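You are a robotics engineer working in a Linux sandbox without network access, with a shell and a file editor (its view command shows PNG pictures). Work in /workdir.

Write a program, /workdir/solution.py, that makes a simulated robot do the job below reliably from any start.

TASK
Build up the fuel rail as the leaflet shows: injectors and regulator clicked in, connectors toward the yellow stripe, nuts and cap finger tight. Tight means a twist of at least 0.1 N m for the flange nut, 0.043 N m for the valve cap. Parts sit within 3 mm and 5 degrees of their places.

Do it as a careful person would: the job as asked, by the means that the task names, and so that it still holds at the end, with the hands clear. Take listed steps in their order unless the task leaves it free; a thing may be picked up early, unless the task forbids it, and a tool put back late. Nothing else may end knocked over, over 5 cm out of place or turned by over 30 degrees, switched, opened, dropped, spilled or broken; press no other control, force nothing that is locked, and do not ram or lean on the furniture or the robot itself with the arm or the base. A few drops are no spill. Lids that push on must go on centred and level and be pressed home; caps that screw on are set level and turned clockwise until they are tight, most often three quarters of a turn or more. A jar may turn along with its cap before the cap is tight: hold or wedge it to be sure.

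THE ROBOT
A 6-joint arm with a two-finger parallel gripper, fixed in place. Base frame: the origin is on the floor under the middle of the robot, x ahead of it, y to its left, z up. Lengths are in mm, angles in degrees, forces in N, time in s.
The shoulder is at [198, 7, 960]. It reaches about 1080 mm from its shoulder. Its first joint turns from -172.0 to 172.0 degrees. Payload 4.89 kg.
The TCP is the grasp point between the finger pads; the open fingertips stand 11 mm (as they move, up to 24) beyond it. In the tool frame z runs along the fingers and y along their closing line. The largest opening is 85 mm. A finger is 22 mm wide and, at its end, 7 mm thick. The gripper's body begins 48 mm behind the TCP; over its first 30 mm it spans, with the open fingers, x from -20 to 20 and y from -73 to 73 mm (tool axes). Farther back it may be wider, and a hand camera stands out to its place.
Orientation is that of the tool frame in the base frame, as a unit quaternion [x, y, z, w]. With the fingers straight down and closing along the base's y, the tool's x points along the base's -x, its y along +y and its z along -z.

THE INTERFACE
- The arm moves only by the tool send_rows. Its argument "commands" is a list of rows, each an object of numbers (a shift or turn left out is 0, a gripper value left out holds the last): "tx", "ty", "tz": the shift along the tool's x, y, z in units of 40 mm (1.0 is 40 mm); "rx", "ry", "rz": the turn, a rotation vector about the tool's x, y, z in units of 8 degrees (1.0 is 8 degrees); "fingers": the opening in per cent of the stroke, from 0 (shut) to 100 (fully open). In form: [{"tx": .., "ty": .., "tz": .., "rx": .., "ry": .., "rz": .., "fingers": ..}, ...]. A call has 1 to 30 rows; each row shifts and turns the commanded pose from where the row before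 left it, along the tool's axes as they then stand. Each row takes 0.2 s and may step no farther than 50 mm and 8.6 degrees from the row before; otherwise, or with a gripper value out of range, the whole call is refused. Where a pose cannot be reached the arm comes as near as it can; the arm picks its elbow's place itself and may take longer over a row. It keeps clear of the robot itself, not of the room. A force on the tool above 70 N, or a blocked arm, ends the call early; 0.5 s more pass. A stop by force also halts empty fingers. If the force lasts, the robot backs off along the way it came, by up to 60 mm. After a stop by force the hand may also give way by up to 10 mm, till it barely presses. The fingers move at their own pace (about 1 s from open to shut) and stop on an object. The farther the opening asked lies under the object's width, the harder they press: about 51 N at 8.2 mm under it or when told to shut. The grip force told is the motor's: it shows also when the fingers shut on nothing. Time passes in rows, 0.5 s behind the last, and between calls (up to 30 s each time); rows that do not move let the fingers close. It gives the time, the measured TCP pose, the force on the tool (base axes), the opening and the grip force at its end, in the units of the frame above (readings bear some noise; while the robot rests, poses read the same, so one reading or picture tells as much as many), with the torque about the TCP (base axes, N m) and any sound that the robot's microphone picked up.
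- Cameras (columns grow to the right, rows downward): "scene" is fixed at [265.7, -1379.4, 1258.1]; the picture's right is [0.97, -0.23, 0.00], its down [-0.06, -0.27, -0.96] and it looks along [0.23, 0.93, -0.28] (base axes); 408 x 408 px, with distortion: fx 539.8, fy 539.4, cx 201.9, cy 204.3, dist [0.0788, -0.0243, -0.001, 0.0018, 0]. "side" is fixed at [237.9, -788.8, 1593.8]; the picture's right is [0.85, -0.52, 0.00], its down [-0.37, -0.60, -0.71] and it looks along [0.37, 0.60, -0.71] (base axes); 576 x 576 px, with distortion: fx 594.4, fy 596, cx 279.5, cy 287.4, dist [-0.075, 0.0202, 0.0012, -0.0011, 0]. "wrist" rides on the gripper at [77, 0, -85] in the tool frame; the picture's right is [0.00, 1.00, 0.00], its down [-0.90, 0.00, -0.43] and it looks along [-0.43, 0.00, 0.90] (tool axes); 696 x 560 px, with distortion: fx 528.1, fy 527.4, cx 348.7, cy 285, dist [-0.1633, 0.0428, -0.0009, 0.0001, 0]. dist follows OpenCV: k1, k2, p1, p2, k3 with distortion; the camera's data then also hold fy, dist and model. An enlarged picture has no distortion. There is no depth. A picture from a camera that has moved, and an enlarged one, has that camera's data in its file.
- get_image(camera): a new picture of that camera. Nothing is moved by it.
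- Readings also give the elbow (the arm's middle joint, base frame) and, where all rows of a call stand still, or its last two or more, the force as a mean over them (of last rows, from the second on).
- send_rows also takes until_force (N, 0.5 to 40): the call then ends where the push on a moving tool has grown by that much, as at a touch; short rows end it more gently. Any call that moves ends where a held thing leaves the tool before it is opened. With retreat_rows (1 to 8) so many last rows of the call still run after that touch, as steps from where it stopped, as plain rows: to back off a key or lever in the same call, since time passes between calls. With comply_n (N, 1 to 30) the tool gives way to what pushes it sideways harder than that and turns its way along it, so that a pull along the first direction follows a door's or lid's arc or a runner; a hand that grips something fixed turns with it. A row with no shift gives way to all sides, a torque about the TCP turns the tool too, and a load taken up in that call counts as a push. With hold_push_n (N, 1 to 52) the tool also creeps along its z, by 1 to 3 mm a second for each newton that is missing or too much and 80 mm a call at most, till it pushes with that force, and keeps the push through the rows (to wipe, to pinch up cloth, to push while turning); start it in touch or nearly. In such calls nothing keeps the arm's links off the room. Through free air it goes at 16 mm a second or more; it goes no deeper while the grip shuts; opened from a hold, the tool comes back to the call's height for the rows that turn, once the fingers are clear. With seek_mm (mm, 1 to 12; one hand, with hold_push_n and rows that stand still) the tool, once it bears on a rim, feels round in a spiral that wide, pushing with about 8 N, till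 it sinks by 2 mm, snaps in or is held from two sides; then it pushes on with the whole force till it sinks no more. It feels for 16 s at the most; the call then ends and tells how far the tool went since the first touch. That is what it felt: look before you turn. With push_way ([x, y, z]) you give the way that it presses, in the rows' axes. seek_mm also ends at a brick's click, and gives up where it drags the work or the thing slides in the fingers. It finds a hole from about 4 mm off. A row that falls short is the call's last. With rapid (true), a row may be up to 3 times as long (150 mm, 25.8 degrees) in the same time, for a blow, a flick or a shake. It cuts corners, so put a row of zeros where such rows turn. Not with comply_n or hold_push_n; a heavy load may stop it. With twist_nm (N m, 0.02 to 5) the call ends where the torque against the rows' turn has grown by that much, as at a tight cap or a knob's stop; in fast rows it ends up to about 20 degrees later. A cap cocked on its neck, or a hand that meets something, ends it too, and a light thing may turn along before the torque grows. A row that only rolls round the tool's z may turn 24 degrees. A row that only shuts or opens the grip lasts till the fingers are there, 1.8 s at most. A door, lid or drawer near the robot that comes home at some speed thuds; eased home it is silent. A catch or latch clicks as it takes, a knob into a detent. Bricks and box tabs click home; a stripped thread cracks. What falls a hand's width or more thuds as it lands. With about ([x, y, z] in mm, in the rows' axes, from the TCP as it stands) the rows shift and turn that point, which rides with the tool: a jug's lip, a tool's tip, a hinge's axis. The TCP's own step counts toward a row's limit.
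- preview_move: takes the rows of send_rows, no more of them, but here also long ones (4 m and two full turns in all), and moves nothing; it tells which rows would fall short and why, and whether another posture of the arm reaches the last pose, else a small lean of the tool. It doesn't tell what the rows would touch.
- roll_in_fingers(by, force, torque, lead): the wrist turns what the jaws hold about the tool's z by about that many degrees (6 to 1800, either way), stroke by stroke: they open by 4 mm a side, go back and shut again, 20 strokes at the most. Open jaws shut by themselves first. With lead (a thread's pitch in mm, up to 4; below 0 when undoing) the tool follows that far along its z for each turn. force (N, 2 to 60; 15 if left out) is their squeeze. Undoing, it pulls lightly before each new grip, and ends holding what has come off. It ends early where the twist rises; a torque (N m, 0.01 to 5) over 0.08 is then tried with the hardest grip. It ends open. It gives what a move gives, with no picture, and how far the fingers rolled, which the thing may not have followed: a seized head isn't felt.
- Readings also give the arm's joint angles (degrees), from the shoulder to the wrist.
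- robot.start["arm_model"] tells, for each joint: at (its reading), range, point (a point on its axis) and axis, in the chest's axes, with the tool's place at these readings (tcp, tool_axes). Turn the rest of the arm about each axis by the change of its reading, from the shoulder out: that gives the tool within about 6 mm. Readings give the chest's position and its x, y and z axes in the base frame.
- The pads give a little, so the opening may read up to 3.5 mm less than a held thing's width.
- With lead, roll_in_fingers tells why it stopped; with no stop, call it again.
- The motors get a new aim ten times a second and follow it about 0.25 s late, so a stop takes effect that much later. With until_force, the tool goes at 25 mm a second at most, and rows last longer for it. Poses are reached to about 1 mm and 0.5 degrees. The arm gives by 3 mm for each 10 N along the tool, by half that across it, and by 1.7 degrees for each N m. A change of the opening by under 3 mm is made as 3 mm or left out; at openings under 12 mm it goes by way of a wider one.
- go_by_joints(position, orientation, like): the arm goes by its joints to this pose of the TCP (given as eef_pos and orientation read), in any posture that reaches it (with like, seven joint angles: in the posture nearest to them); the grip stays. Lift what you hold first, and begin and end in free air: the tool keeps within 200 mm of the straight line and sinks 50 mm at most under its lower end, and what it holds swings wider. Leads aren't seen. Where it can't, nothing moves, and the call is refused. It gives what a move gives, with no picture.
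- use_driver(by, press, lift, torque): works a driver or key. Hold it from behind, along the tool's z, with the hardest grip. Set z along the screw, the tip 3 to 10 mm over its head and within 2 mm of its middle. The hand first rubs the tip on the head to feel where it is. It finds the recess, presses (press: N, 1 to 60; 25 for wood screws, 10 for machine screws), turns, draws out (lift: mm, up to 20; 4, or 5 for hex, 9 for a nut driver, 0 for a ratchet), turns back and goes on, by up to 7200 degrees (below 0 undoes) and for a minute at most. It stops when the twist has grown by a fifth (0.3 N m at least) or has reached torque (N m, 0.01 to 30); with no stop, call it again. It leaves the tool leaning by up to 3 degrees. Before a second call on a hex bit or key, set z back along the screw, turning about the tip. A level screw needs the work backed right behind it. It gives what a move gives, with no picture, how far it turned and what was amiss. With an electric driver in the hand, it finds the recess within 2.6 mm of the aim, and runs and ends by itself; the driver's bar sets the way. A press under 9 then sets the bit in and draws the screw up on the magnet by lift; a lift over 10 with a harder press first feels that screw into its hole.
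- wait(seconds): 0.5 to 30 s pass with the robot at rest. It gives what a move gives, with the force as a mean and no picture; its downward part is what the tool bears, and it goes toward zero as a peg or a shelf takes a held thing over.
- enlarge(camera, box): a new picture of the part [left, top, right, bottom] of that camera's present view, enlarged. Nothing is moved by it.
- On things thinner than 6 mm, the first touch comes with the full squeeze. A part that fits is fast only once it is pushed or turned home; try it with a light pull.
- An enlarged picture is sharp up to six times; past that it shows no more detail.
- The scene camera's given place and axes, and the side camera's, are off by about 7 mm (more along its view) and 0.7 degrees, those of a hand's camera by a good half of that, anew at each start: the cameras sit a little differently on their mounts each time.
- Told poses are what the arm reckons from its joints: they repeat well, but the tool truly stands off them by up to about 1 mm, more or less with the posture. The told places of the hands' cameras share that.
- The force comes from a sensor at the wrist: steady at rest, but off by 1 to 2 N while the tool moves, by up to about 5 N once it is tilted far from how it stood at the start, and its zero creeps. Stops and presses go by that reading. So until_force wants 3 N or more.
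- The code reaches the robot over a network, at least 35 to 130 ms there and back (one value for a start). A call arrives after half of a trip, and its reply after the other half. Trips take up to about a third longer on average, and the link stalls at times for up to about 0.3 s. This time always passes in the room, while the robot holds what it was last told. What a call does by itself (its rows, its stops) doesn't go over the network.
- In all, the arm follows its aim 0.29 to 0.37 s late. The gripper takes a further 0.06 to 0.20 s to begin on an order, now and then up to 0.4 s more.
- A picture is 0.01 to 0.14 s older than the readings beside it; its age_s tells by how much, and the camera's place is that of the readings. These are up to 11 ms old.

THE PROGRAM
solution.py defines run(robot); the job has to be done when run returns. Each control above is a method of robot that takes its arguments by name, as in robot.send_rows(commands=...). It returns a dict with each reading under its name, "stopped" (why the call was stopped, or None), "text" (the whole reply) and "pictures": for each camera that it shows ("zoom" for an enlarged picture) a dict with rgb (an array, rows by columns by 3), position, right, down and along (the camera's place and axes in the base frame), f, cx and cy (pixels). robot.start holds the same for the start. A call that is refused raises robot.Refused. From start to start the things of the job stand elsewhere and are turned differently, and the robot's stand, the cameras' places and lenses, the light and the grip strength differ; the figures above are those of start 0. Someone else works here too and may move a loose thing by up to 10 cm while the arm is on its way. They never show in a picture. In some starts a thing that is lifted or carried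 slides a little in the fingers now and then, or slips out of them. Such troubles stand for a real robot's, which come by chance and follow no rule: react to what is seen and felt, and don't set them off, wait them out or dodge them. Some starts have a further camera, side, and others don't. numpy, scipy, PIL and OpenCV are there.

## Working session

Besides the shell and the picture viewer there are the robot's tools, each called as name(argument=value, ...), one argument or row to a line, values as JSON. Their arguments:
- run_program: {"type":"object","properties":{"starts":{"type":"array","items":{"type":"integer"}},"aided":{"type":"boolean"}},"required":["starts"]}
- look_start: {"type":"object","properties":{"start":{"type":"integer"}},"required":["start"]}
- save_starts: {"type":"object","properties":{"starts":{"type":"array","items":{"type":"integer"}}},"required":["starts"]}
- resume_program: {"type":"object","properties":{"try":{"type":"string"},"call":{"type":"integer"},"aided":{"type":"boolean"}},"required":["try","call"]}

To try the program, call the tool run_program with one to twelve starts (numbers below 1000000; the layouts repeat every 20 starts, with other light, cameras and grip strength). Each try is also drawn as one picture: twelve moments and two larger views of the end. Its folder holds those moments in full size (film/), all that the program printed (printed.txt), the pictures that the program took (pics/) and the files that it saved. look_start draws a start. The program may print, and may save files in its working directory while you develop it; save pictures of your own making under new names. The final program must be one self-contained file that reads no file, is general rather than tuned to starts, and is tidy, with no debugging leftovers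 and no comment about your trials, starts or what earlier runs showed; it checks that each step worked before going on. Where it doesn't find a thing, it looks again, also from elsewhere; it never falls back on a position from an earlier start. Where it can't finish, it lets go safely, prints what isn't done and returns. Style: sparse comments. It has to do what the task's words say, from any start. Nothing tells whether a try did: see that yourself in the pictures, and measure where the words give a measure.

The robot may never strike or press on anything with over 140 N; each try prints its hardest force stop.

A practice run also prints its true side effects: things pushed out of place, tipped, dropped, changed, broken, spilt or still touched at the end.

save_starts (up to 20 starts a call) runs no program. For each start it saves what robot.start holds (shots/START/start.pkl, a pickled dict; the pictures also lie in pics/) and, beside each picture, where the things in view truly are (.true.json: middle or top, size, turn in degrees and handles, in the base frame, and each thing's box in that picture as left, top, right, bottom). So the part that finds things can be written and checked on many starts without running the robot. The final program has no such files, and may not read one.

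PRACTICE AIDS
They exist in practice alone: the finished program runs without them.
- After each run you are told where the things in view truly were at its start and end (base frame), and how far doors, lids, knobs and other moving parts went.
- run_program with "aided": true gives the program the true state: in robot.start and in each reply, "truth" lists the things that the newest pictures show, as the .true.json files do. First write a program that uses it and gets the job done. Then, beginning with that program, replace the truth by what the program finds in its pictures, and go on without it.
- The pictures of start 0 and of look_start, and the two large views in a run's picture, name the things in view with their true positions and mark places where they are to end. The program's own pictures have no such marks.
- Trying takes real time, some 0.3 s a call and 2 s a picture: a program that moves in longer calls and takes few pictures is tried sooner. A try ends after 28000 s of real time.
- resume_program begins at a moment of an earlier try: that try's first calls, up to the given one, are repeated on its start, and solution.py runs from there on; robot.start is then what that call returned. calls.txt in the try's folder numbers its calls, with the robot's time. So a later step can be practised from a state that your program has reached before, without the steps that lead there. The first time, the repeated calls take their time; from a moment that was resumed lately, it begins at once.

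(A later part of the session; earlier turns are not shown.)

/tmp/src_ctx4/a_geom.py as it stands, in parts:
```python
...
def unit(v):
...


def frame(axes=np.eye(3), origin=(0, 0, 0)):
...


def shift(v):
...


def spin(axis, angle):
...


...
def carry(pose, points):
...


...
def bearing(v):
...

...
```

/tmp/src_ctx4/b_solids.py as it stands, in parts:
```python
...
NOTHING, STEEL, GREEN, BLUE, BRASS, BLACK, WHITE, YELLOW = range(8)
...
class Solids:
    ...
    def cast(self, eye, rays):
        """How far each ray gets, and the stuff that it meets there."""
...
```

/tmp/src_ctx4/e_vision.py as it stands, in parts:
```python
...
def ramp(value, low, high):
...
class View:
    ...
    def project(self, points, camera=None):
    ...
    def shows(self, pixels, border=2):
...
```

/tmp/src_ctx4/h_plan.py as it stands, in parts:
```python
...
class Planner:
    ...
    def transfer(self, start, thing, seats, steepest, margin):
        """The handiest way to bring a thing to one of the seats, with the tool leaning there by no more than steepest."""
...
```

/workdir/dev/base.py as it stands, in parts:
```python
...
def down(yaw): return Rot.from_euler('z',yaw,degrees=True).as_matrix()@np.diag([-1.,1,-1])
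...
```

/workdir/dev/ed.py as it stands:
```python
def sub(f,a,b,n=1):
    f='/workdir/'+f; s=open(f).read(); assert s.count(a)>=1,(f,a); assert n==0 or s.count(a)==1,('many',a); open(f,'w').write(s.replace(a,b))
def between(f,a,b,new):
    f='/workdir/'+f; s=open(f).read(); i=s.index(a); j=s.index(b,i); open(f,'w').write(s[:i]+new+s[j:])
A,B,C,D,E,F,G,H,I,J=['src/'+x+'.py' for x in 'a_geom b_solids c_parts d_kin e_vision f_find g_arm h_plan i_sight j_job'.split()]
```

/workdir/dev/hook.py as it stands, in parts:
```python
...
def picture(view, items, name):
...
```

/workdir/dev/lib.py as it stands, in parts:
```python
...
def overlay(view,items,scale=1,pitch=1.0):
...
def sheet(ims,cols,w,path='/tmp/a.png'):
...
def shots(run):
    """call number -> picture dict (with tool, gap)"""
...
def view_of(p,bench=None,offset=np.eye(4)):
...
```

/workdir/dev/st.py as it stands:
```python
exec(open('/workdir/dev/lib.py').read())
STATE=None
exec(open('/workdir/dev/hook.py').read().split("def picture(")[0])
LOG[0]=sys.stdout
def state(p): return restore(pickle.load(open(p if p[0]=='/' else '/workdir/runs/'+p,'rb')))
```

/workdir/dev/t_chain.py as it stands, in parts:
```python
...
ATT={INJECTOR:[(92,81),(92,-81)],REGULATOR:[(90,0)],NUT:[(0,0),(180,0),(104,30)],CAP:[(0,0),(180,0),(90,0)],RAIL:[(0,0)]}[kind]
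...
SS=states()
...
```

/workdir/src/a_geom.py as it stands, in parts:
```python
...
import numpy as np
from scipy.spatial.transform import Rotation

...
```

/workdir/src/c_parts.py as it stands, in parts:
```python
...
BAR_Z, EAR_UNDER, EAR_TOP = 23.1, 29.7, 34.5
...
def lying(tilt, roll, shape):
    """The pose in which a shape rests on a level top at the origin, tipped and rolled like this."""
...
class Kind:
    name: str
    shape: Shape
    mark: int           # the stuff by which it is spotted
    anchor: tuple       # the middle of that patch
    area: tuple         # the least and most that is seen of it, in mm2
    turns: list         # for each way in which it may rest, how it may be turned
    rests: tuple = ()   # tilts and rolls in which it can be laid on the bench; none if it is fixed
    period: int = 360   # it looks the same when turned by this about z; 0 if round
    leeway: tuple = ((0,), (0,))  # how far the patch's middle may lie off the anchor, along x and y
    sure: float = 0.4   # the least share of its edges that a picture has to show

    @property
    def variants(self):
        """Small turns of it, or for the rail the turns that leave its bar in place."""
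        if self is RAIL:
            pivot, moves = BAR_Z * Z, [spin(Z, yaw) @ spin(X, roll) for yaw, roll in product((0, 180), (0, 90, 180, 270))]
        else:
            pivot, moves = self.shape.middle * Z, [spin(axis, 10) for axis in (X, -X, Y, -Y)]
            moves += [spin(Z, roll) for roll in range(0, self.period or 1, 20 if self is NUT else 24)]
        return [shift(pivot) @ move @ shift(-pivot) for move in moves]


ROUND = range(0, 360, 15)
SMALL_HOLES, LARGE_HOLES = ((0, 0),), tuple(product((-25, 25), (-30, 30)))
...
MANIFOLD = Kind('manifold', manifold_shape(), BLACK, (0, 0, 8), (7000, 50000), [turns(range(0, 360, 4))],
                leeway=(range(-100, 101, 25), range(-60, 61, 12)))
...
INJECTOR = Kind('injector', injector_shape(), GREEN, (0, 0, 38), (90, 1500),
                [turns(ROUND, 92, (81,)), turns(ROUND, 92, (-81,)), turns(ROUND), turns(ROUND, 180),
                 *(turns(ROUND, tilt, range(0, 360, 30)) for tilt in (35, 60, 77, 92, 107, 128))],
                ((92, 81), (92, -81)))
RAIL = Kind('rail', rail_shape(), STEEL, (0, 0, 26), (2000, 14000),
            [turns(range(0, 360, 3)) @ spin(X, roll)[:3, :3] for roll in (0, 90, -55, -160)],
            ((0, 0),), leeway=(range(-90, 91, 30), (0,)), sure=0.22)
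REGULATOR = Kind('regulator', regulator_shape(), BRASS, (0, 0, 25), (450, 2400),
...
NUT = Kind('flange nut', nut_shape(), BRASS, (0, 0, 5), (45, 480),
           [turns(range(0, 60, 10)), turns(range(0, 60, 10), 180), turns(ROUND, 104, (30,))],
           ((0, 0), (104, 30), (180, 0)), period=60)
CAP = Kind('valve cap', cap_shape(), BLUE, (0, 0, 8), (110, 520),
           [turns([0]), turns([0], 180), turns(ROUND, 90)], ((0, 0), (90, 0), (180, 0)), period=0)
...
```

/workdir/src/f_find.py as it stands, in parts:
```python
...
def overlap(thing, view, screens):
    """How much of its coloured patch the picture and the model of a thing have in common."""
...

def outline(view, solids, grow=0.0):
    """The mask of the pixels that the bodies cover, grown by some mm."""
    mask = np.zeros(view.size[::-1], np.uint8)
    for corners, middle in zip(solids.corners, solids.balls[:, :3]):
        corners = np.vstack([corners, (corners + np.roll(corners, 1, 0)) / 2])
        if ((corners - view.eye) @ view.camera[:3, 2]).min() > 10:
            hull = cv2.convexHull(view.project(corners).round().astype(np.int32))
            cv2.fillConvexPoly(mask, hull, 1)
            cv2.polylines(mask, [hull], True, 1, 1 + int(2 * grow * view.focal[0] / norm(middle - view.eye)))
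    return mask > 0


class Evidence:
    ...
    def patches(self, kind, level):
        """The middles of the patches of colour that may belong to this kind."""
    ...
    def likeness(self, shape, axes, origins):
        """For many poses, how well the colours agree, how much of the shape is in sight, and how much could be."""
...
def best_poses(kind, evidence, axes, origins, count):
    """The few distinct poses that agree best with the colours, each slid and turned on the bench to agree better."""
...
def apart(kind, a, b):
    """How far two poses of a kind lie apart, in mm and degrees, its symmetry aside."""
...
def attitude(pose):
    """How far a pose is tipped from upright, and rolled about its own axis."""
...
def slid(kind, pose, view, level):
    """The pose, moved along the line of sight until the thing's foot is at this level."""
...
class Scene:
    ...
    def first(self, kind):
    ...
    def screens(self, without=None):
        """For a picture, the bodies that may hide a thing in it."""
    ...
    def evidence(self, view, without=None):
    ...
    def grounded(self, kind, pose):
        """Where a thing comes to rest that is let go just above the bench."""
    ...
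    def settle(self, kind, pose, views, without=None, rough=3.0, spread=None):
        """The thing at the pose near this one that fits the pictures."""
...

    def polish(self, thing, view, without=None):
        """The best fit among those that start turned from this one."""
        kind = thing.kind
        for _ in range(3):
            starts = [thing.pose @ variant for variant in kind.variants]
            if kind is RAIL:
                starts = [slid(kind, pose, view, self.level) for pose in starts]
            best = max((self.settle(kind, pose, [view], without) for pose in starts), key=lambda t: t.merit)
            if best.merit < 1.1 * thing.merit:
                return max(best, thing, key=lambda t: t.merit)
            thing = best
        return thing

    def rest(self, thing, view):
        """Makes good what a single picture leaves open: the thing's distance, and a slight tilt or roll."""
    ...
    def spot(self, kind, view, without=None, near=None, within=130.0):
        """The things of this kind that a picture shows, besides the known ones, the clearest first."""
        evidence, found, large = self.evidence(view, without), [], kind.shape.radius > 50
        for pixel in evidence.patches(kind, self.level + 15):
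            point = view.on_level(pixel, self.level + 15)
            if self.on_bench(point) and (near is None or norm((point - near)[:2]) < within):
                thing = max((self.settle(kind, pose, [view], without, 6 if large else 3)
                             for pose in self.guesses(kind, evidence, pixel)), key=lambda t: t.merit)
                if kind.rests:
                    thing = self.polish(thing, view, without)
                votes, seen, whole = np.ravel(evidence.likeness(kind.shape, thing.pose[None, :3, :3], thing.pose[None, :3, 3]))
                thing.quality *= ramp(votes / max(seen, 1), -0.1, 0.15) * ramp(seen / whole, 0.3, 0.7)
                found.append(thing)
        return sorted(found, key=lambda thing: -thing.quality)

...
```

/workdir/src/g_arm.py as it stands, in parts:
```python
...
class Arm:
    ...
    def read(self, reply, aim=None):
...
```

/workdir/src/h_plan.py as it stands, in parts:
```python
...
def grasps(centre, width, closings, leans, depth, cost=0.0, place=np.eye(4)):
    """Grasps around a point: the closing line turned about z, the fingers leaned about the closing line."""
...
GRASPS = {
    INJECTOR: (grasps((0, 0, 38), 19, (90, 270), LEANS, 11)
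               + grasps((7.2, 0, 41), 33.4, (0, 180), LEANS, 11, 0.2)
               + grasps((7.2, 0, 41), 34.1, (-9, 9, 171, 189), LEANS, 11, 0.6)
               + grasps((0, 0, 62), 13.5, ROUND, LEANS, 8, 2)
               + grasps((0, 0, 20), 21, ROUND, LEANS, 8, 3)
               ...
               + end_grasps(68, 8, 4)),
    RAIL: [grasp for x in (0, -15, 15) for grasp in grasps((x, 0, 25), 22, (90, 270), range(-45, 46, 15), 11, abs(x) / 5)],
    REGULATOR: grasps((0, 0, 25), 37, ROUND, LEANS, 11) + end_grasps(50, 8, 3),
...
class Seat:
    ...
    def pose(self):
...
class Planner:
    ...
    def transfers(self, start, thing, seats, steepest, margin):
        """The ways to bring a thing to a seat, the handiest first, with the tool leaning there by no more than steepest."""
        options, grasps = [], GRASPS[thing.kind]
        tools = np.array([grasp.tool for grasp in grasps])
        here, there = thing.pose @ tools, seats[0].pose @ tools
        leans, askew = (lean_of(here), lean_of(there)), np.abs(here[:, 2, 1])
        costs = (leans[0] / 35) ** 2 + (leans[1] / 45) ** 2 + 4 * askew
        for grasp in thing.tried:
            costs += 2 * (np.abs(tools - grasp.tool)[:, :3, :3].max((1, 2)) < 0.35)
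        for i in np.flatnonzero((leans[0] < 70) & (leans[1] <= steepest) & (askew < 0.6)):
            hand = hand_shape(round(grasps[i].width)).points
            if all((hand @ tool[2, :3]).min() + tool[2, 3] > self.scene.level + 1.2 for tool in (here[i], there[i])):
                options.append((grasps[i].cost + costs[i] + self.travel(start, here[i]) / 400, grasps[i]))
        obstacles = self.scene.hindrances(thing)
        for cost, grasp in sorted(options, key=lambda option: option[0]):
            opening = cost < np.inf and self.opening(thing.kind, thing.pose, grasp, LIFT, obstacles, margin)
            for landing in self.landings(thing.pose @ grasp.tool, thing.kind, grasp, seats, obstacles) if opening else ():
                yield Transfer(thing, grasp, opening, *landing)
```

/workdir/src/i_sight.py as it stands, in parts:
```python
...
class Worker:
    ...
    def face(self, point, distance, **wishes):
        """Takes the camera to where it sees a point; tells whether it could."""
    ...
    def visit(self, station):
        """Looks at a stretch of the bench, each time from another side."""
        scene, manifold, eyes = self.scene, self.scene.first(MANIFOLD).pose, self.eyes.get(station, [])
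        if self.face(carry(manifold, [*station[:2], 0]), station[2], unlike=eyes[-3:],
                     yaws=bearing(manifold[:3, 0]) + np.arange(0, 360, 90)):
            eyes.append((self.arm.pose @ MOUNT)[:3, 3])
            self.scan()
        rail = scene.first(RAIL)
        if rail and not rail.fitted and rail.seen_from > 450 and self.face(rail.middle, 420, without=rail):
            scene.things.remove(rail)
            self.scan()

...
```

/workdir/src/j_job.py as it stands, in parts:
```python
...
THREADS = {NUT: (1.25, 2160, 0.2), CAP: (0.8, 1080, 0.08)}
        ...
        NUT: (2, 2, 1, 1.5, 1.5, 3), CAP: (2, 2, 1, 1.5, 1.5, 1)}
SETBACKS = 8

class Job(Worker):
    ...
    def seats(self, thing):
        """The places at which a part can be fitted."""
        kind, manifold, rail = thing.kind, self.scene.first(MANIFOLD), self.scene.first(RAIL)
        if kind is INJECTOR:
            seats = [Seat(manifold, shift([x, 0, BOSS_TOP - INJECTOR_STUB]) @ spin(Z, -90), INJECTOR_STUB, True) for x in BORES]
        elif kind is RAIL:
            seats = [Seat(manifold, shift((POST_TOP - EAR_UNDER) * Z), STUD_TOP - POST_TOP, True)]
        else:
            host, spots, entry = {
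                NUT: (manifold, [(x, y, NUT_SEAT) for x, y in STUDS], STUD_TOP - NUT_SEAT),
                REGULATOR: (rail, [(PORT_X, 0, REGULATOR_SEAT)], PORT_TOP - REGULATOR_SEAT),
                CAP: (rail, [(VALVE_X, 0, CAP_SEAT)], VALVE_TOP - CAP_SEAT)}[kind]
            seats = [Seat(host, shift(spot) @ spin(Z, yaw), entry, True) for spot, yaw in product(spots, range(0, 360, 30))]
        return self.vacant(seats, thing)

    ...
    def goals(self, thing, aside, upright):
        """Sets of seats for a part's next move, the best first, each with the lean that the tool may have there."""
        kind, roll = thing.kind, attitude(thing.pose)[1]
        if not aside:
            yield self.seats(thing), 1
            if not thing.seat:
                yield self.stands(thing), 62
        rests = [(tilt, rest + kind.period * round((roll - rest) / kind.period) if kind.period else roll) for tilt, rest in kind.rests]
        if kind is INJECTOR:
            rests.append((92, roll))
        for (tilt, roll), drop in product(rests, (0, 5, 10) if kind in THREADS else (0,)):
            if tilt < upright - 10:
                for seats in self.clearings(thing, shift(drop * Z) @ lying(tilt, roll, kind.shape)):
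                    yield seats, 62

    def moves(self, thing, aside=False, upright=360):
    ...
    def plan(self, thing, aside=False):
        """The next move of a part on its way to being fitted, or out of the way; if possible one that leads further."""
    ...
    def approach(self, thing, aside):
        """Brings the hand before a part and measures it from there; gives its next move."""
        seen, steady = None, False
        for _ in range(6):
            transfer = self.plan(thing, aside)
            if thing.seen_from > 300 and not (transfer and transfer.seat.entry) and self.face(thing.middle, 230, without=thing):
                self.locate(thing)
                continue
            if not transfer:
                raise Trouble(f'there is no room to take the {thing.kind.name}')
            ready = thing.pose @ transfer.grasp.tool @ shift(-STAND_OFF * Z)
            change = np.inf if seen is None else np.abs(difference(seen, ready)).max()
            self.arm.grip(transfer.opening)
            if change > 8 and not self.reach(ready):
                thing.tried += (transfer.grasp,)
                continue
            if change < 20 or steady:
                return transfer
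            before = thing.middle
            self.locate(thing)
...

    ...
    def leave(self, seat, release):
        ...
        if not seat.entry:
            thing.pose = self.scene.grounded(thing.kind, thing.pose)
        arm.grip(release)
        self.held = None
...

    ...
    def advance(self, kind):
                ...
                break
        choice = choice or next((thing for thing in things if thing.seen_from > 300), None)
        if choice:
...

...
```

View /tmp/a.png

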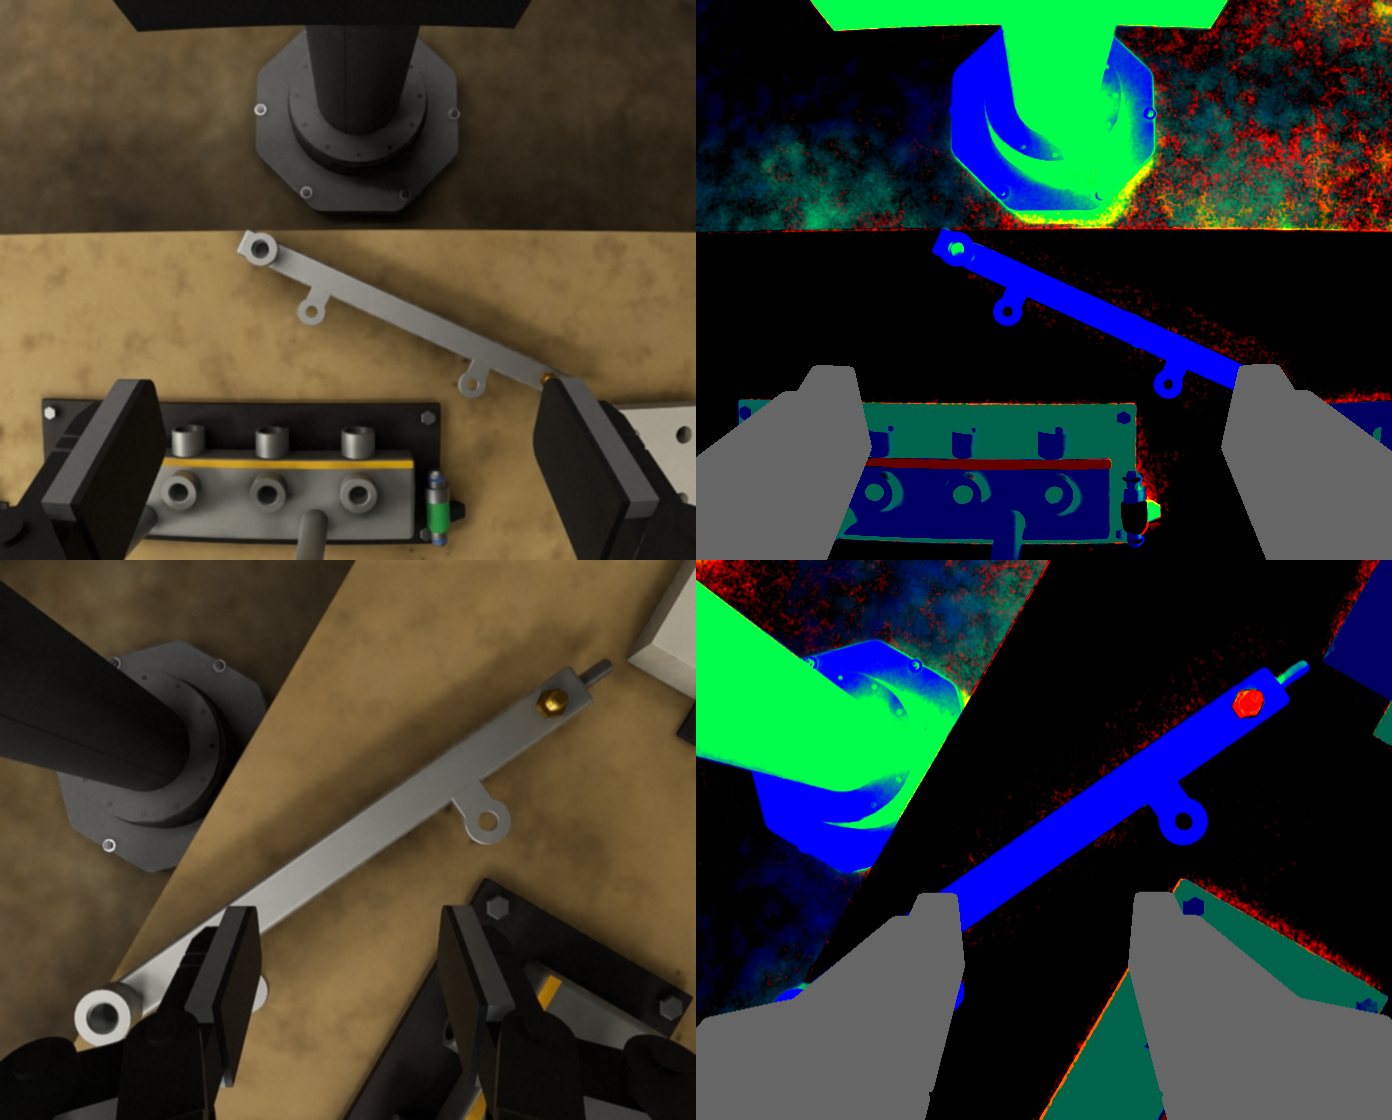

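```bash
cd /workdir
cat > dev/t_rail.py <<'Q'
exec(open('/workdir/dev/st.py').read())
import glob,re
def cases(runs):
    for run in runs:
        sts=sorted(int(re.findall(r'state_(\d+)',f)[0]) for f in glob.glob(f'/workdir/runs/{run}/state_*.pkl'))
        if not sts: continue
        log=open(f'/workdir/runs/{run}/log.txt').read()
        locs=[int(n) for n in re.findall(r'locate (\d+) rail',log)]
        scans=[int(n) for n in re.findall(r'scan (\d+)',log)]
        job=state(f'{run}/state_{sts[0]}.pkl'); S=shots(run)
        rail=job.scene.first(RAIL)
        if rail is None: continue
        truth=rail.pose
        if run=='022_start25':
            v=view_of(S[26],job.bench,job.offset); truth=job.scene.rest(job.scene.settle(RAIL,shift([436.4,27.6,761.8])@spin(Z,-114)@shift(-RAIL.shape.middle),[v],rail,6),v).pose
        ns=[n for n,p in S.items() if n<=sts[0] and not p['zoom'] and n>5]+(locs[:1] if run!='022_start25' else locs[:3])
        for n in ns:
            j=job if n<=sts[0] else state(f'{run}/state_{max(s for s in sts if s<n)}.pkl')
            v=view_of(S[n],j.bench,j.offset)
            pts=carry(truth,[(x,0,25) for x in range(-140,141,20)])
            vis=v.shows(v.project(pts))&(v.hand.cast(v.eye,unit(pts-v.eye))[0]>1e5)
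            if vis.mean()>0.35: yield run,n,j,v,truth,vis.mean()
if __name__=='__main__':
    runs=sorted(os.path.basename(r) for p in sys.argv[1:] for r in glob.glob('/workdir/runs/'+p))
    for run,n,j,v,truth,vis in cases(runs):
        sc=j.scene; rail=sc.first(RAIL); t0=time.process_time()
        f=sc.spot(RAIL,v,rail,carry(truth,RAIL.shape.middle),RAIL.shape.radius+10)
        if not f: print(run,n,'vis %.2f'%vis,'none'); continue
        t=sc.rest(f[0],v); d,a=apart(RAIL,t.pose,truth)
        print(run,n,'vis %.2f dist %3.0f'%(vis,t.seen_from),'q %.2f c %.2f'%(t.quality,t.colours),'off %.1f %.1f'%(d,a),'%.1fs'%(time.process_time()-t0),'WRONG'*int(d>8 or a>5),flush=True)
Q
export OMP_NUM_THREADS=1; (timeout 560 python3 dev/t_rail.py '022_*' > /tmp/ra.txt &  timeout 560 python3 dev/t_rail.py '021_*' > /tmp/rb.txt; wait); cat /tmp/ra.txt /tmp/rb.txt | awk '{print}' | grep -c . ; cat /tmp/ra.txt /tmp/rb.txt | grep "WRONG\|none"; cat /tmp/ra.txt /tmp/rb.txt | grep -v "WRONG\|none" | awk '{print $8}' | sort | tr '\n' ' '
```

```text
95
022_start12 6 vis 1.00 dist 485 q 0.51 c 1.00 off 12.5 97.5 1.1s WRONG
022_start12 26 vis 1.00 dist 534 q 0.27 c 1.00 off 8.1 1.0 0.8s WRONG
022_start18 6 vis 1.00 dist 479 q 0.45 c 1.00 off 13.6 96.0 0.8s WRONG
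022_start18 21 vis 1.00 dist 529 q 0.34 c 1.00 off 26.3 179.6 1.0s WRONG
022_start19 29 vis 0.40 dist 609 q 0.03 c 1.00 off 5.8 179.3 0.7s WRONG
022_start19 221 vis 0.80 dist 161 q 0.35 c 1.00 off 45.1 176.9 2.6s WRONG
022_start20 26 vis 0.93 dist 530 q 0.33 c 1.00 off 16.8 179.3 0.7s WRONG
022_start22 21 vis 1.00 dist 633 q 0.12 c 1.00 off 168.0 81.6 1.0s WRONG
022_start22 239 vis 0.80 dist 194 q 0.09 c 1.00 off 23.6 166.1 1.9s WRONG
022_start25 16 vis 1.00 dist 584 q 0.09 c 1.00 off 98.5 31.0 0.9s WRONG
022_start25 21 vis 0.67 dist 616 q 0.34 c 1.00 off 64.1 178.2 1.0s WRONG
022_start25 26 vis 0.93 dist 424 q 0.47 c 1.00 off 13.2 85.7 0.9s WRONG
022_start25 189 vis 0.67 dist 245 q 0.30 c 1.00 off 101.2 179.4 2.4s WRONG
022_start25 191 vis 0.67 dist 235 q 0.31 c 1.00 off 54.3 178.1 2.2s WRONG
022_start25 193 vis 0.67 dist 249 q 0.33 c 1.00 off 114.6 84.0 1.9s WRONG
022_start27 6 vis 1.00 dist 475 q 0.48 c 1.00 off 25.8 96.1 0.8s WRONG
022_start27 313 vis 0.80 dist 187 q 0.53 c 1.00 off 14.1 179.6 1.9s WRONG
021_start1 32 vis 0.60 dist 421 q 0.17 c 1.00 off 9.3 19.0 0.7s WRONG
021_start10 22 vis 0.73 dist 586 q 0.19 c 1.00 off 34.9 19.6 0.7s WRONG
021_start12 6 vis 1.00 dist 485 q 0.50 c 1.00 off 13.1 97.8 1.1s WRONG
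021_start12 26 vis 1.00 dist 536 q 0.31 c 1.00 off 35.5 0.5 1.0s WRONG
021_start13 6 vis 1.00 dist 489 q 0.50 c 1.00 off 13.8 96.8 1.0s WRONG
021_start13 24 vis 0.93 dist 539 q 0.48 c 1.00 off 25.9 177.0 1.1s WRONG
021_start14 16 vis 0.40 dist 614 q 0.18 c 1.00 off 8.1 3.6 0.7s WRONG
021_start14 207 vis 0.80 dist 170 q 0.30 c 1.00 off 36.4 94.3 1.4s WRONG
021_start15 8 vis 0.40 dist 587 q 0.16 c 1.00 off 30.9 179.1 0.9s WRONG
021_start15 260 vis 0.80 dist 205 q 0.56 c 1.00 off 36.7 92.2 1.9s WRONG
021_start16 6 vis 1.00 dist 481 q 0.53 c 1.00 off 13.8 95.7 1.0s WRONG
021_start3 6 vis 1.00 dist 489 q 0.50 c 1.00 off 13.0 96.2 1.1s WRONG
0.18 0.20 0.27 0.27 0.28 0.30 0.31 0.43 0.49 0.49 0.50 0.51 0.52 0.52 0.52 0.53 0.53 0.54 0.54 0.54 0.55 0.55 0.55 0.55 0.55 0.56 0.56 0.56 0.57 0.57 0.58 0.58 0.59 0.59 0.59 0.60 0.60 0.60 0.60 0.61 0.61 0.61 0.61 0.61 0.62 0.62 0.62 0.62 0.62 0.63 0.63 0.63 0.63 0.63 0.64 0.64 0.64 0.64 0.64 0.65 0.66 0.66 0.67 0.68 0.72 0.73 
```

```bash
cd /workdir && cp -r src /tmp/src_c5 && cat > /tmp/e1.py <<'Q'
exec(open('/workdir/dev/ed.py').read())
between(C,'''    @property
    def variants(self):''','''ROUND = range''','''    @property
    def variants(self):
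        """Small turns of it."""
        moves = [spin(axis, 10) for axis in (X, -X, Y, -Y)]
        moves += [spin(Z, roll) for roll in range(0, self.period or 1, 20 if self is NUT else 24)]
        return [shift(self.shape.middle * Z) @ move @ shift(-self.shape.middle * Z) for move in moves]


RAIL_ROLLS = (0, -47, 90, -160, 180)  # on its cups, on its ears, on its side, and on its port in two ways
''')
sub(C,"for roll in (0, 90, -55, -160)],","for roll in RAIL_ROLLS],")
sub(F,'''def outline(view, solids, grow=0.0):''','''def silhouette(thing, view, screens):
    """How much the outline of a thing and the grey patch around it have in common."""
    around = outline(view, thing.solids, 25) & ~outline(view, screens, 1)
    expected, seen = outline(view, thing.solids), view.tints[STEEL] > 0.5
    return np.sum(around & expected & seen) / max(np.sum(around & (expected | seen)), 1)


def outline(view, solids, grow=0.0):''') if 'def outline' in open('/workdir/'+F).read() else sub(E,'''def outline(view, solids, grow=0.0):''','''def silhouette(thing, view, screens):
    """How much the outline of a thing and the grey patch around it have in common."""
    around = outline(view, thing.solids, 25) & ~outline(view, screens, 1)
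    expected, seen = outline(view, thing.solids), view.tints[STEEL] > 0.5
    return np.sum(around & expected & seen) / max(np.sum(around & (expected | seen)), 1)


def outline(view, solids, grow=0.0):''')
sub(F,'''        if kind is INJECTOR:
            thing.colours = overlap(thing, views[0], screens(views[0]))
''','''        if kind in (INJECTOR, RAIL):
            thing.colours = (overlap if kind is INJECTOR else silhouette)(thing, views[0], screens(views[0]))
''')
between(F,"    def polish(self","            best = max((self.settle(kind, pose, [view], without) for pose in starts)",'''    def around_bar(self, pose, evidence):
        """For each way in which the rail may rest, its likeliest pose with the bar on the same line in the picture."""
        for flip, roll in product((0, 180), RAIL_ROLLS):
            start = shift(carry(pose, BAR_Z * Z)) @ spin(Z, bearing(pose[:3, 0]) + flip) @ spin(X, roll) @ shift(-BAR_Z * Z)
            origins = carry(slid(RAIL, start, evidence.view, self.level), np.outer(range(-150, 151, 4), X))
            yield from best_poses(RAIL, [evidence], np.repeat(start[None, :3, :3], len(origins), 0), origins, 1)

    def polish(self, thing, evidence, without=None):
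        """The best fit among those that start turned from this one."""
        kind, view = thing.kind, evidence.view
        for _ in range(3):
            starts = self.around_bar(thing.pose, evidence) if kind is RAIL else thing.pose @ kind.variants
''')
sub(F,"thing = self.polish(thing, view, without)","thing = self.polish(thing, evidence, without)")
Q
python3 /tmp/e1.py; grep -n "polish" dev/*.py | head
cat > /tmp/tr.sh <<'Q'
export OMP_NUM_THREADS=1; cd /workdir; (timeout 560 python3 dev/t_rail.py '022_*' > /tmp/ra.txt &  timeout 560 python3 dev/t_rail.py '021_*' > /tmp/rb.txt; wait); cat /tmp/ra.txt /tmp/rb.txt | grep -c . ; cat /tmp/ra.txt /tmp/rb.txt | grep "WRONG\|none"; for c in 8 10; do cat /tmp/ra.txt /tmp/rb.txt | grep -v "WRONG\|none" | awk -v c=$c '{print $c}' | sort | head -30 | tr '\n' ' '; echo; done
Q
bash /tmp/tr.sh
```

```text
95
022_start12 26 vis 1.00 dist 536 q 0.24 c 0.84 off 20.3 179.3 1.2s WRONG
022_start18 21 vis 1.00 dist 537 q 0.31 c 0.80 off 20.8 179.7 1.2s WRONG
022_start20 26 vis 0.93 dist 532 q 0.30 c 0.84 off 20.5 180.0 1.7s WRONG
022_start22 21 vis 1.00 dist 639 q 0.10 c 0.40 off 151.7 77.0 1.6s WRONG
022_start22 239 vis 0.80 dist 183 q 0.04 c 0.38 off 142.5 151.6 1.3s WRONG
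022_start25 16 vis 1.00 dist 585 q 0.24 c 0.39 off 122.5 180.0 2.2s WRONG
022_start25 189 vis 0.67 dist 233 q 0.23 c 0.81 off 15.7 180.0 2.7s WRONG
022_start25 193 vis 0.67 dist 234 q 0.30 c 0.79 off 14.4 180.0 3.9s WRONG
021_start1 32 vis 0.60 dist 441 q 0.13 c 0.80 off 12.6 43.0 1.1s WRONG
021_start10 22 vis 0.73 dist 606 q 0.18 c 0.72 off 9.6 48.1 1.2s WRONG
021_start12 26 vis 1.00 dist 536 q 0.33 c 0.82 off 20.8 179.9 2.2s WRONG
021_start13 24 vis 0.93 dist 544 q 0.32 c 0.83 off 19.8 179.7 1.2s WRONG
021_start15 260 vis 0.80 dist 167 q 0.28 c 0.78 off 58.2 179.9 1.7s WRONG
0.21 0.22 0.25 0.26 0.27 0.27 0.28 0.28 0.30 0.31 0.32 0.34 0.39 0.40 0.43 0.43 0.43 0.43 0.45 0.45 0.46 0.49 0.49 0.50 0.52 0.52 0.52 0.52 0.53 0.53 
0.73 0.74 0.74 0.75 0.76 0.77 0.77 0.77 0.78 0.78 0.80 0.80 0.81 0.81 0.82 0.82 0.83 0.83 0.83 0.84 0.85 0.86 0.86 0.88 0.89 0.89 0.89 0.89 0.90 0.90 
```

```bash
cd /workdir && cat > /tmp/r2.py <<'Q'
__name__='x'
exec(open('/workdir/dev/t_rail.py').read())
want={('022_start12',26),('022_start22',239),('022_start25',189),('021_start15',260),('022_start20',26),('021_start1',32)}
ims=[]
for run,n,j,v,truth,vis in cases(sorted({w[0] for w in want})):
    if (run,n) not in want: continue
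    sc=j.scene; rail=sc.first(RAIL); ev=sc.evidence(v,rail)
    f=sc.spot(RAIL,v,rail,carry(truth,RAIL.shape.middle),RAIL.shape.radius+10)[0]
    t=sc.settle(RAIL,truth,[v],rail,3)
    lk=lambda p:np.ravel(ev.likeness(RAIL.shape,p[None,:3,:3],p[None,:3,3]))
    print(run,n,'found q %.2f c %.2f m %.1f'%(f.quality,f.colours,f.merit),lk(f.pose),'| true q %.2f c %.2f m %.1f'%(t.quality,t.colours,t.merit),lk(t.pose),apart(RAIL,t.pose,truth), [p.round() for p in ev.patches(RAIL,sc.level+15)])
    for p in sc.around_bar(f.pose,ev):
        s=sc.settle(RAIL,p,[v],rail,3); print('     ',np.round(apart(RAIL,p,truth)),lk(p)[0].round(),'q %.2f c %.2f m %.1f'%(s.quality,s.colours,s.merit)) if apart(RAIL,p,truth)[1]<20 else 0
    ims.append(overlay(v,[(RAIL.shape,f.pose)],1,3))
sheet(ims,3,520)
Q
python3 /tmp/r2.py
```

```text
021_start1 32 found q 0.13 c 0.80 m 0.2 [1965.35 3973.88 9595.37] | true q 0.65 c 0.63 m 2.4 [ 1837.67  5389.95 10582.67] (0.5555945760271066, 0.46180935412672314) [array([679., 133.]), array([102., 272.])]
      [17.  4.] 1842.0 q 0.14 c 0.65 m 0.1
021_start15 260 found q 0.28 c 0.78 m 1.5 [2193.23 4739.69 8292.4 ] | true q 0.68 c 0.93 m 17.0 [2453.95 5583.08 8116.34] (0.4717585238960012, 1.5279803299469394) [array([326., 236.])]
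      [1. 0.] 2629.0 q 0.68 c 0.93 m 17.1
022_start12 26 found q 0.24 c 0.84 m 1.0 [4702.25 8620.55 8620.55] | true q 0.48 c 0.82 m 4.3 [4268.99 9885.88 9956.08] (0.9378516296628755, 2.3547731088357833) [array([333.,   9.]), array([634.,  28.]), array([ 52., 341.]), array([324., 427.])]
      [5. 0.] 4640.0 q 0.20 c 0.81 m 0.7
022_start20 26 found q 0.30 c 0.84 m 1.6 [4535.99 8451.82 8665.64] | true q 0.53 c 0.83 m 5.2 [4057.17 8938.02 9908.44] (1.0497208543578698, 1.7702955527421909) [array([ 73., 308.]), array([658., 360.]), array([310., 401.])]
      [5. 1.] 4503.0 q 0.13 c 0.81 m 0.3
022_start22 239 found q 0.04 c 0.38 m 0.0 [1070.78 4099.54 9275.93] | true q 0.46 c 0.76 m 4.0 [2817.39 5774.78 8158.75] (1.6036606184603022, 0.6722811941941523) [array([252., 190.])]
022_start25 189 found q 0.23 c 0.81 m 1.1 [3027.53 5933.88 8419.86] | true q 0.51 c 0.91 m 7.9 [2384.3  4721.85 8746.48] (0.7074144623798722, 2.0485640748410203) [array([426., 239.]), array([128., 257.])]
      [145.   0.] 2561.0 q 0.29 c 0.70 m 0.9
```

View /tmp/a.png

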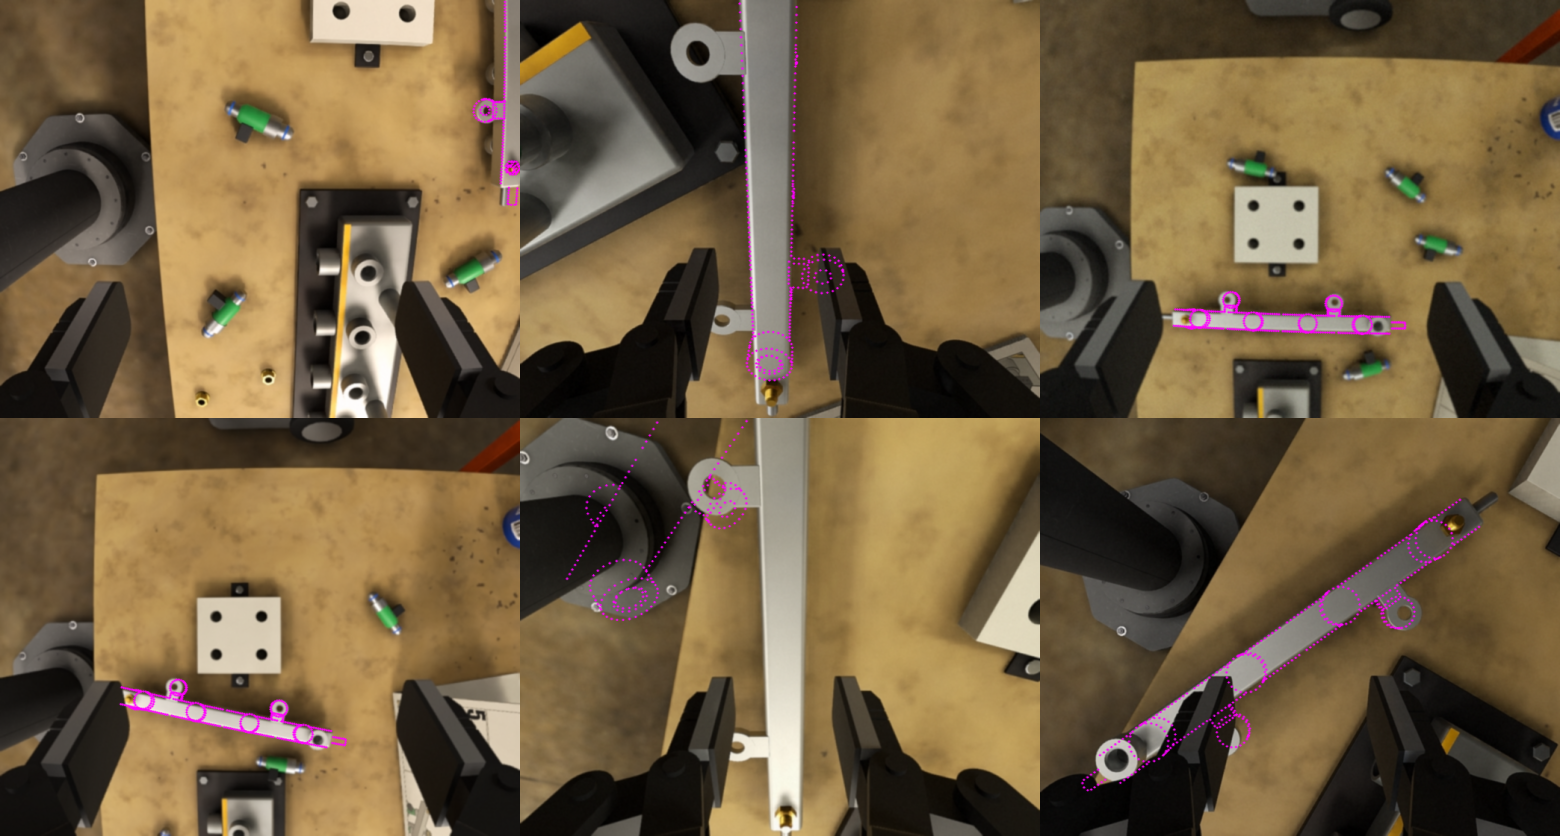

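```bash
cd /workdir && cat > /tmp/e2.py <<'Q'
exec(open('/workdir/dev/ed.py').read())
between(F,"    def around_bar(self","    def polish(self",'''    def around_bar(self, pose, evidence):
        """For each way in which the rail may rest, its likeliest poses with the bar on the same line in the picture."""
        for flip, roll in product((0, 180), RAIL_ROLLS):
            start = shift(carry(pose, BAR_Z * Z)) @ spin(Z, bearing(pose[:3, 0]) + flip) @ spin(X, roll) @ shift(-BAR_Z * Z)
            origins = carry(slid(RAIL, start, evidence.view, self.level), np.outer(range(-180, 181, 4), X))
            scores = evidence.likeness(RAIL.shape, start[None, :3, :3], origins)[0]
            peaks = np.flatnonzero(scores == maximum_filter1d(scores, 11))
            yield from (frame(start[:3, :3], origins[i]) for i in peaks[np.argsort(-scores[peaks])[:3]])

''')
sub(F,'''            best = max((self.settle(kind, pose, [view], without) for pose in starts), key=lambda t: t.merit)''','''            best = max((self.settle(kind, pose, [view], without, kind.rough) for pose in starts), key=lambda t: t.merit)''')
sub(F,'''        evidence, found, large = self.evidence(view, without), [], kind.shape.radius > 50''','''        evidence, found = self.evidence(view, without), []''')
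sub(F,"6 if large else 3)","kind.rough)")
sub(C,'''    @property
    def variants(self):''','''    @property
    def rough(self):
        """How far off a first guess at its edges may be."""
        return 6 if self.shape.radius > 50 else 3

    @property
    def variants(self):''')
sub(A,"from scipy.spatial","from scipy.ndimage import maximum_filter1d\nfrom scipy.spatial")
Q
python3 /tmp/e2.py; bash /tmp/tr.sh
```

```text
95
022_start22 21 vis 1.00 dist 628 q 0.14 c 0.38 off 155.1 81.9 3.2s WRONG
022_start22 239 vis 0.80 dist 183 q 0.04 c 0.38 off 142.5 151.6 2.1s WRONG
022_start25 16 vis 1.00 dist 585 q 0.26 c 0.39 off 123.7 180.0 5.7s WRONG
021_start1 32 vis 0.60 dist 441 q 0.13 c 0.80 off 12.6 43.0 2.0s WRONG
021_start10 22 vis 0.73 dist 606 q 0.18 c 0.72 off 9.6 48.1 2.1s WRONG
021_start12 26 vis 1.00 dist 536 q 0.26 c 0.79 off 20.6 179.9 4.2s WRONG
021_start14 16 vis 0.40 dist 608 q 0.06 c 0.81 off 12.5 180.0 1.8s WRONG
0.21 0.23 0.24 0.26 0.26 0.27 0.27 0.28 0.29 0.29 0.30 0.30 0.31 0.31 0.35 0.40 0.41 0.44 0.44 0.45 0.45 0.46 0.47 0.48 0.49 0.49 0.50 0.50 0.50 0.50 
0.73 0.74 0.74 0.75 0.76 0.77 0.77 0.77 0.77 0.78 0.78 0.80 0.81 0.81 0.81 0.82 0.82 0.83 0.83 0.83 0.83 0.83 0.83 0.85 0.86 0.86 0.89 0.89 0.89 0.89 
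```

```bash
cd /workdir && cat > /tmp/e3.py <<'Q'
exec(open('/workdir/dev/ed.py').read())
sub(C,"            ((0, 0),), leeway=(range(-90, 91, 30), (0,)), sure=0.22)","            ((0, 0), (22, 90), (125, 90)), leeway=(range(-90, 91, 30), (0,)), sure=0.22)")
sub(C,"# tilts and rolls in which it can be laid on the bench; none if it is fixed","# tilts and rolls in which it can be let go on the bench; none if it is fixed")
sub(C,'''    @property
    def variants(self):''','''    @property
    def close(self):
        """The camera's distance for a good look at it."""
        return max(230, 2.5 * self.shape.radius)

    @property
    def variants(self):''')
sub(C,'''    @property
    def merit(self):''','''    @property
    def vague(self):
        return self.seen_from > self.kind.close + 70

    @property
    def merit(self):''')
sub(F,"thing.quality *= ramp(votes / max(seen, 1), -0.1, 0.15) * ramp(seen / whole, 0.3, 0.7)",
"""thing.quality *= ramp(votes / max(seen, 1), -0.1, 0.15) * ramp(seen / whole, 0.3, 0.7)
                if kind is RAIL:
                    thing.quality *= ramp(thing.colours, 0.45, 0.65)""")
sub(H,'''    RAIL: [grasp for x in (0, -15, 15) for grasp in grasps((x, 0, 25), 22, (90, 270), range(-45, 46, 15), 11, abs(x) / 5)],''',
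'''    RAIL: [grasp for x, (roll, z, width) in product((0, -15, 15), ((0, 25, 22), (-90, BAR_Z, 20.2), (180, BAR_Z, 22)))
           for grasp in grasps((x, 0, z), width, (90, 270), range(-45, 46, 15), 11, abs(x) / 5, spin(X, roll))],''')
sub(H,"(askew < 0.6)","(askew < (0.8 if thing.kind is RAIL else 0.6))")
sub(I,"rail.seen_from > 450 and self.face(rail.middle, 420, without=rail)","rail.vague and self.face(rail.middle, RAIL.close, without=rail)")
sub(J,"(0, 5, 10) if kind in THREADS else (0,)):","DROPS.get(kind, (0,))):")
sub(J,"                    yield seats, 62\n","                    yield seats, 70 if kind is RAIL else 62\n")
sub(J,"SETBACKS = 8",'''# From how high above the bench a part may be let go, where the hand has no room to set it down.
DROPS = {NUT: (0, 5, 10), CAP: (0, 5, 10), RAIL: (0, 6, 12, 18)}
SETBACKS = 8''')
sub(J,"if thing.seen_from > 300 and not (transfer and transfer.seat.entry) and self.face(thing.middle, 230, without=thing):","if thing.vague and not (transfer and transfer.seat.entry) and self.face(thing.middle, thing.kind.close, without=thing):")
sub(J,"if thing.seen_from > 300), None)","if thing.vague), None)")
sub(J,"            thing.pose = self.scene.grounded(thing.kind, thing.pose)\n","            thing.pose, thing.seen_from = self.scene.grounded(thing.kind, thing.pose), np.inf\n")
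Q
python3 /tmp/e3.py; cat dev/t_chain.py
```

```text
"""t_chain.py kind N : drop a part at random near things and follow the chain of plans to its seat"""
exec(open('/workdir/dev/st.py').read())
import glob,re,multiprocessing as mp,time
kind={'inj':INJECTOR,'reg':REGULATOR,'nut':NUT,'cap':CAP,'rail':RAIL}[sys.argv[1]]; N=int(sys.argv[2])
ATT={INJECTOR:[(92,81),(92,-81)],REGULATOR:[(90,0)],NUT:[(0,0),(180,0),(104,30)],CAP:[(0,0),(180,0),(90,0)],RAIL:[(0,0)]}[kind]
def states():
    out=[]
    for d in sorted(glob.glob('/workdir/runs/0[12][0-9]_start*')):
        if int(d.split('/')[-1][:3])<18: continue
        for f in sorted(glob.glob(d+'/state_*.pkl'),key=lambda f:int(re.findall(r'(\d+)\.pkl',f)[0])):
            S=pickle.load(open(f,'rb')); left=[k for k in NEEDED if sum(t['fitted'] for t in S['things'] if t['kind']==k.name)<NEEDED[k]]
            if left and left[0] is kind and S['held'] is None and any(t['kind']==kind.name and not t['fitted'] for t in S['things']): out.append(f); break
    return out
SS=states()
def one(i):
    rng=np.random.default_rng(i); f=SS[i%len(SS)]; job=state(f); sc=job.scene; th=sc.loose(kind)[0]; M=sc.first(MANIFOLD).pose
    att=ATT[(i//len(SS))%len(ATT)]; others=sc.solids(th)
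    while True:
        pose=M@shift([rng.uniform(-430,430),rng.uniform(-170,150),0])@spin(Z,rng.uniform(0,360))@lying(att[0],att[1] if kind.period else rng.uniform(0,360),kind.shape)
        c=others.clearance(carry(pose,kind.shape.points),0,60)
        if 0<c<(12 if i%2 else 61): break
    th.pose,th.seat,th.tried=pose,None,(); m=carry(inverse(M),th.middle).round(); t0=time.process_time(); chain=[]
    for step in range(6):
        t=Job.plan.__wrapped__(job,th) if hasattr(Job.plan,'__wrapped__') else job.plan(th)
        if not t: return i,f[14:],att,m,round(c,1),chain,'NONE',time.process_time()-t0
        chain.append((t.grasp.width,round(float(lean_of(th.pose@t.grasp.tool))),round(float(lean_of(t.seat.pose@t.grasp.tool))),round(foot(kind,t.seat.pose)-sc.level)))
        if t.seat.final: return i,f[14:],att,m,round(c,1),chain,'ok',time.process_time()-t0
        job.arm.aim=t.seat.pose@t.grasp.tool@shift(-70*Z); th.pose=t.seat.pose; th.seat=t.seat if t.seat.entry else None
        if not t.seat.entry: th.pose=shift((sc.level-foot(kind,th.pose))*Z)@th.pose
    return i,f[14:],att,m,round(c,1),chain,'LOOP',time.process_time()-t0
if __name__=='__main__':
    from collections import Counter
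    with mp.Pool(int(os.cpu_count())) as p: R=p.map(one,range(N),1)
    print(len(SS),'states',sorted(Counter((r[2],r[6],len(r[5])) for r in R).items()),'time max %.1f mean %.1f'%(max(r[7] for r in R),np.mean([r[7] for r in R])))
    for r in R:
        if r[6]!='ok' or len(sys.argv)>3: print(*r[:7],'%.0fs'%r[7])
```

```bash
cd /workdir && python3 - <<'Q'
exec(open('/workdir/dev/ed.py').read())
sub('dev/t_chain.py',"RAIL:[(0,0)]}","RAIL:[(0,0),(47,-90),(90,90),(160,-90),(180,90)]}")
sub('dev/t_chain.py',"        if not t.seat.entry: th.pose=shift(","""        if kind is RAIL:
            tilt=round(attitude(th.pose)[0]); th.pose=shift(th.middle)@spin(Z,bearing(th.pose[:3,0]))@spin(X,{0:0,22:0,125:90}[tilt])@shift(-kind.shape.middle)
        if not t.seat.entry: th.pose=shift(""")
sub('dev/t_chain.py',"att=ATT[(i//len(SS))%len(ATT)]","att=ATT[(i//2)%len(ATT)]")
Q
export OMP_NUM_THREADS=1; timeout 570 python3 dev/t_chain.py rail 40 v 2>&1 | grep -v "^  plan" | cut -c1-200
```

```text
(no output)
```

```bash
cd /workdir && export OMP_NUM_THREADS=1; timeout 500 python3 dev/t_chain.py rail 10 v 2>&1 | cut -c1-200
```

```text
(no output)
```

```bash
cd /workdir && cat > /tmp/r3.py <<'Q'
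exec(open('/workdir/dev/st.py').read())
import cProfile,pstats,signal
job=state('022_start27/state_319.pkl'); sc=job.scene; th=sc.first(RAIL); M=sc.first(MANIFOLD).pose
print(len(GRASPS[RAIL]),len(RAIL.shape.points),attitude(th.pose))
def h(*a): raise KeyboardInterrupt
signal.signal(signal.SIGALRM,h)
for roll in (None,90,180):
    if roll is not None: th.pose=M@shift([380,0,0])@spin(Z,20)@lying(roll,90,RAIL.shape)
    p=cProfile.Profile(); signal.alarm(50); p.enable()
    try: job.plan(th)
    except KeyboardInterrupt: print('slow')
    p.disable(); signal.alarm(0)
    if roll==90: pstats.Stats(p).sort_stats('cumtime').print_stats(14)
Q
OMP_NUM_THREADS=1 python3 /tmp/r3.py | cut -c1-150
```

```text
Traceback (most recent call last):
  File "/tmp/r3.py", line 4, in <module>
    print(len(GRASPS[RAIL]),len(RAIL.shape.points),attitude(th.pose))
                                                            ^^^^^^^
AttributeError: 'NoneType' object has no attribute 'pose'
```

```bash
cd /workdir && sed -i 's/state_319/state_323/' /tmp/r3.py && OMP_NUM_THREADS=1 python3 /tmp/r3.py | cut -c1-150
```

```text
1260 3184 (47.27260700262741, 270.0019789933751)
         3042765 function calls (3042749 primitive calls) in 7.562 seconds

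   Ordered by: cumulative time
   List reduced from 210 to 14 due to restriction <14>

   ncalls  tottime  percall  cumtime  percall filename:lineno(function)
        1    0.000    0.000    7.563    7.563 <string>:1597(plan)
        4    0.000    0.000    7.563    1.891 <string>:1591(moves)
       31    0.001    0.000    7.254    0.234 <string>:1576(goals)
       33    0.041    0.001    7.250    0.220 <string>:1563(clearings)
     4650    2.839    0.001    7.022    0.002 <string>:155(clearance)
   553192    3.495    0.000    3.495    0.000 {method 'reduce' of 'numpy.ufunc' objects}
   181078    0.062    0.000    1.610    0.000 {method 'max' of 'numpy.ndarray' objects}
    18472    0.007    0.000    0.577    0.000 {method 'min' of 'numpy.ndarray' objects}
```

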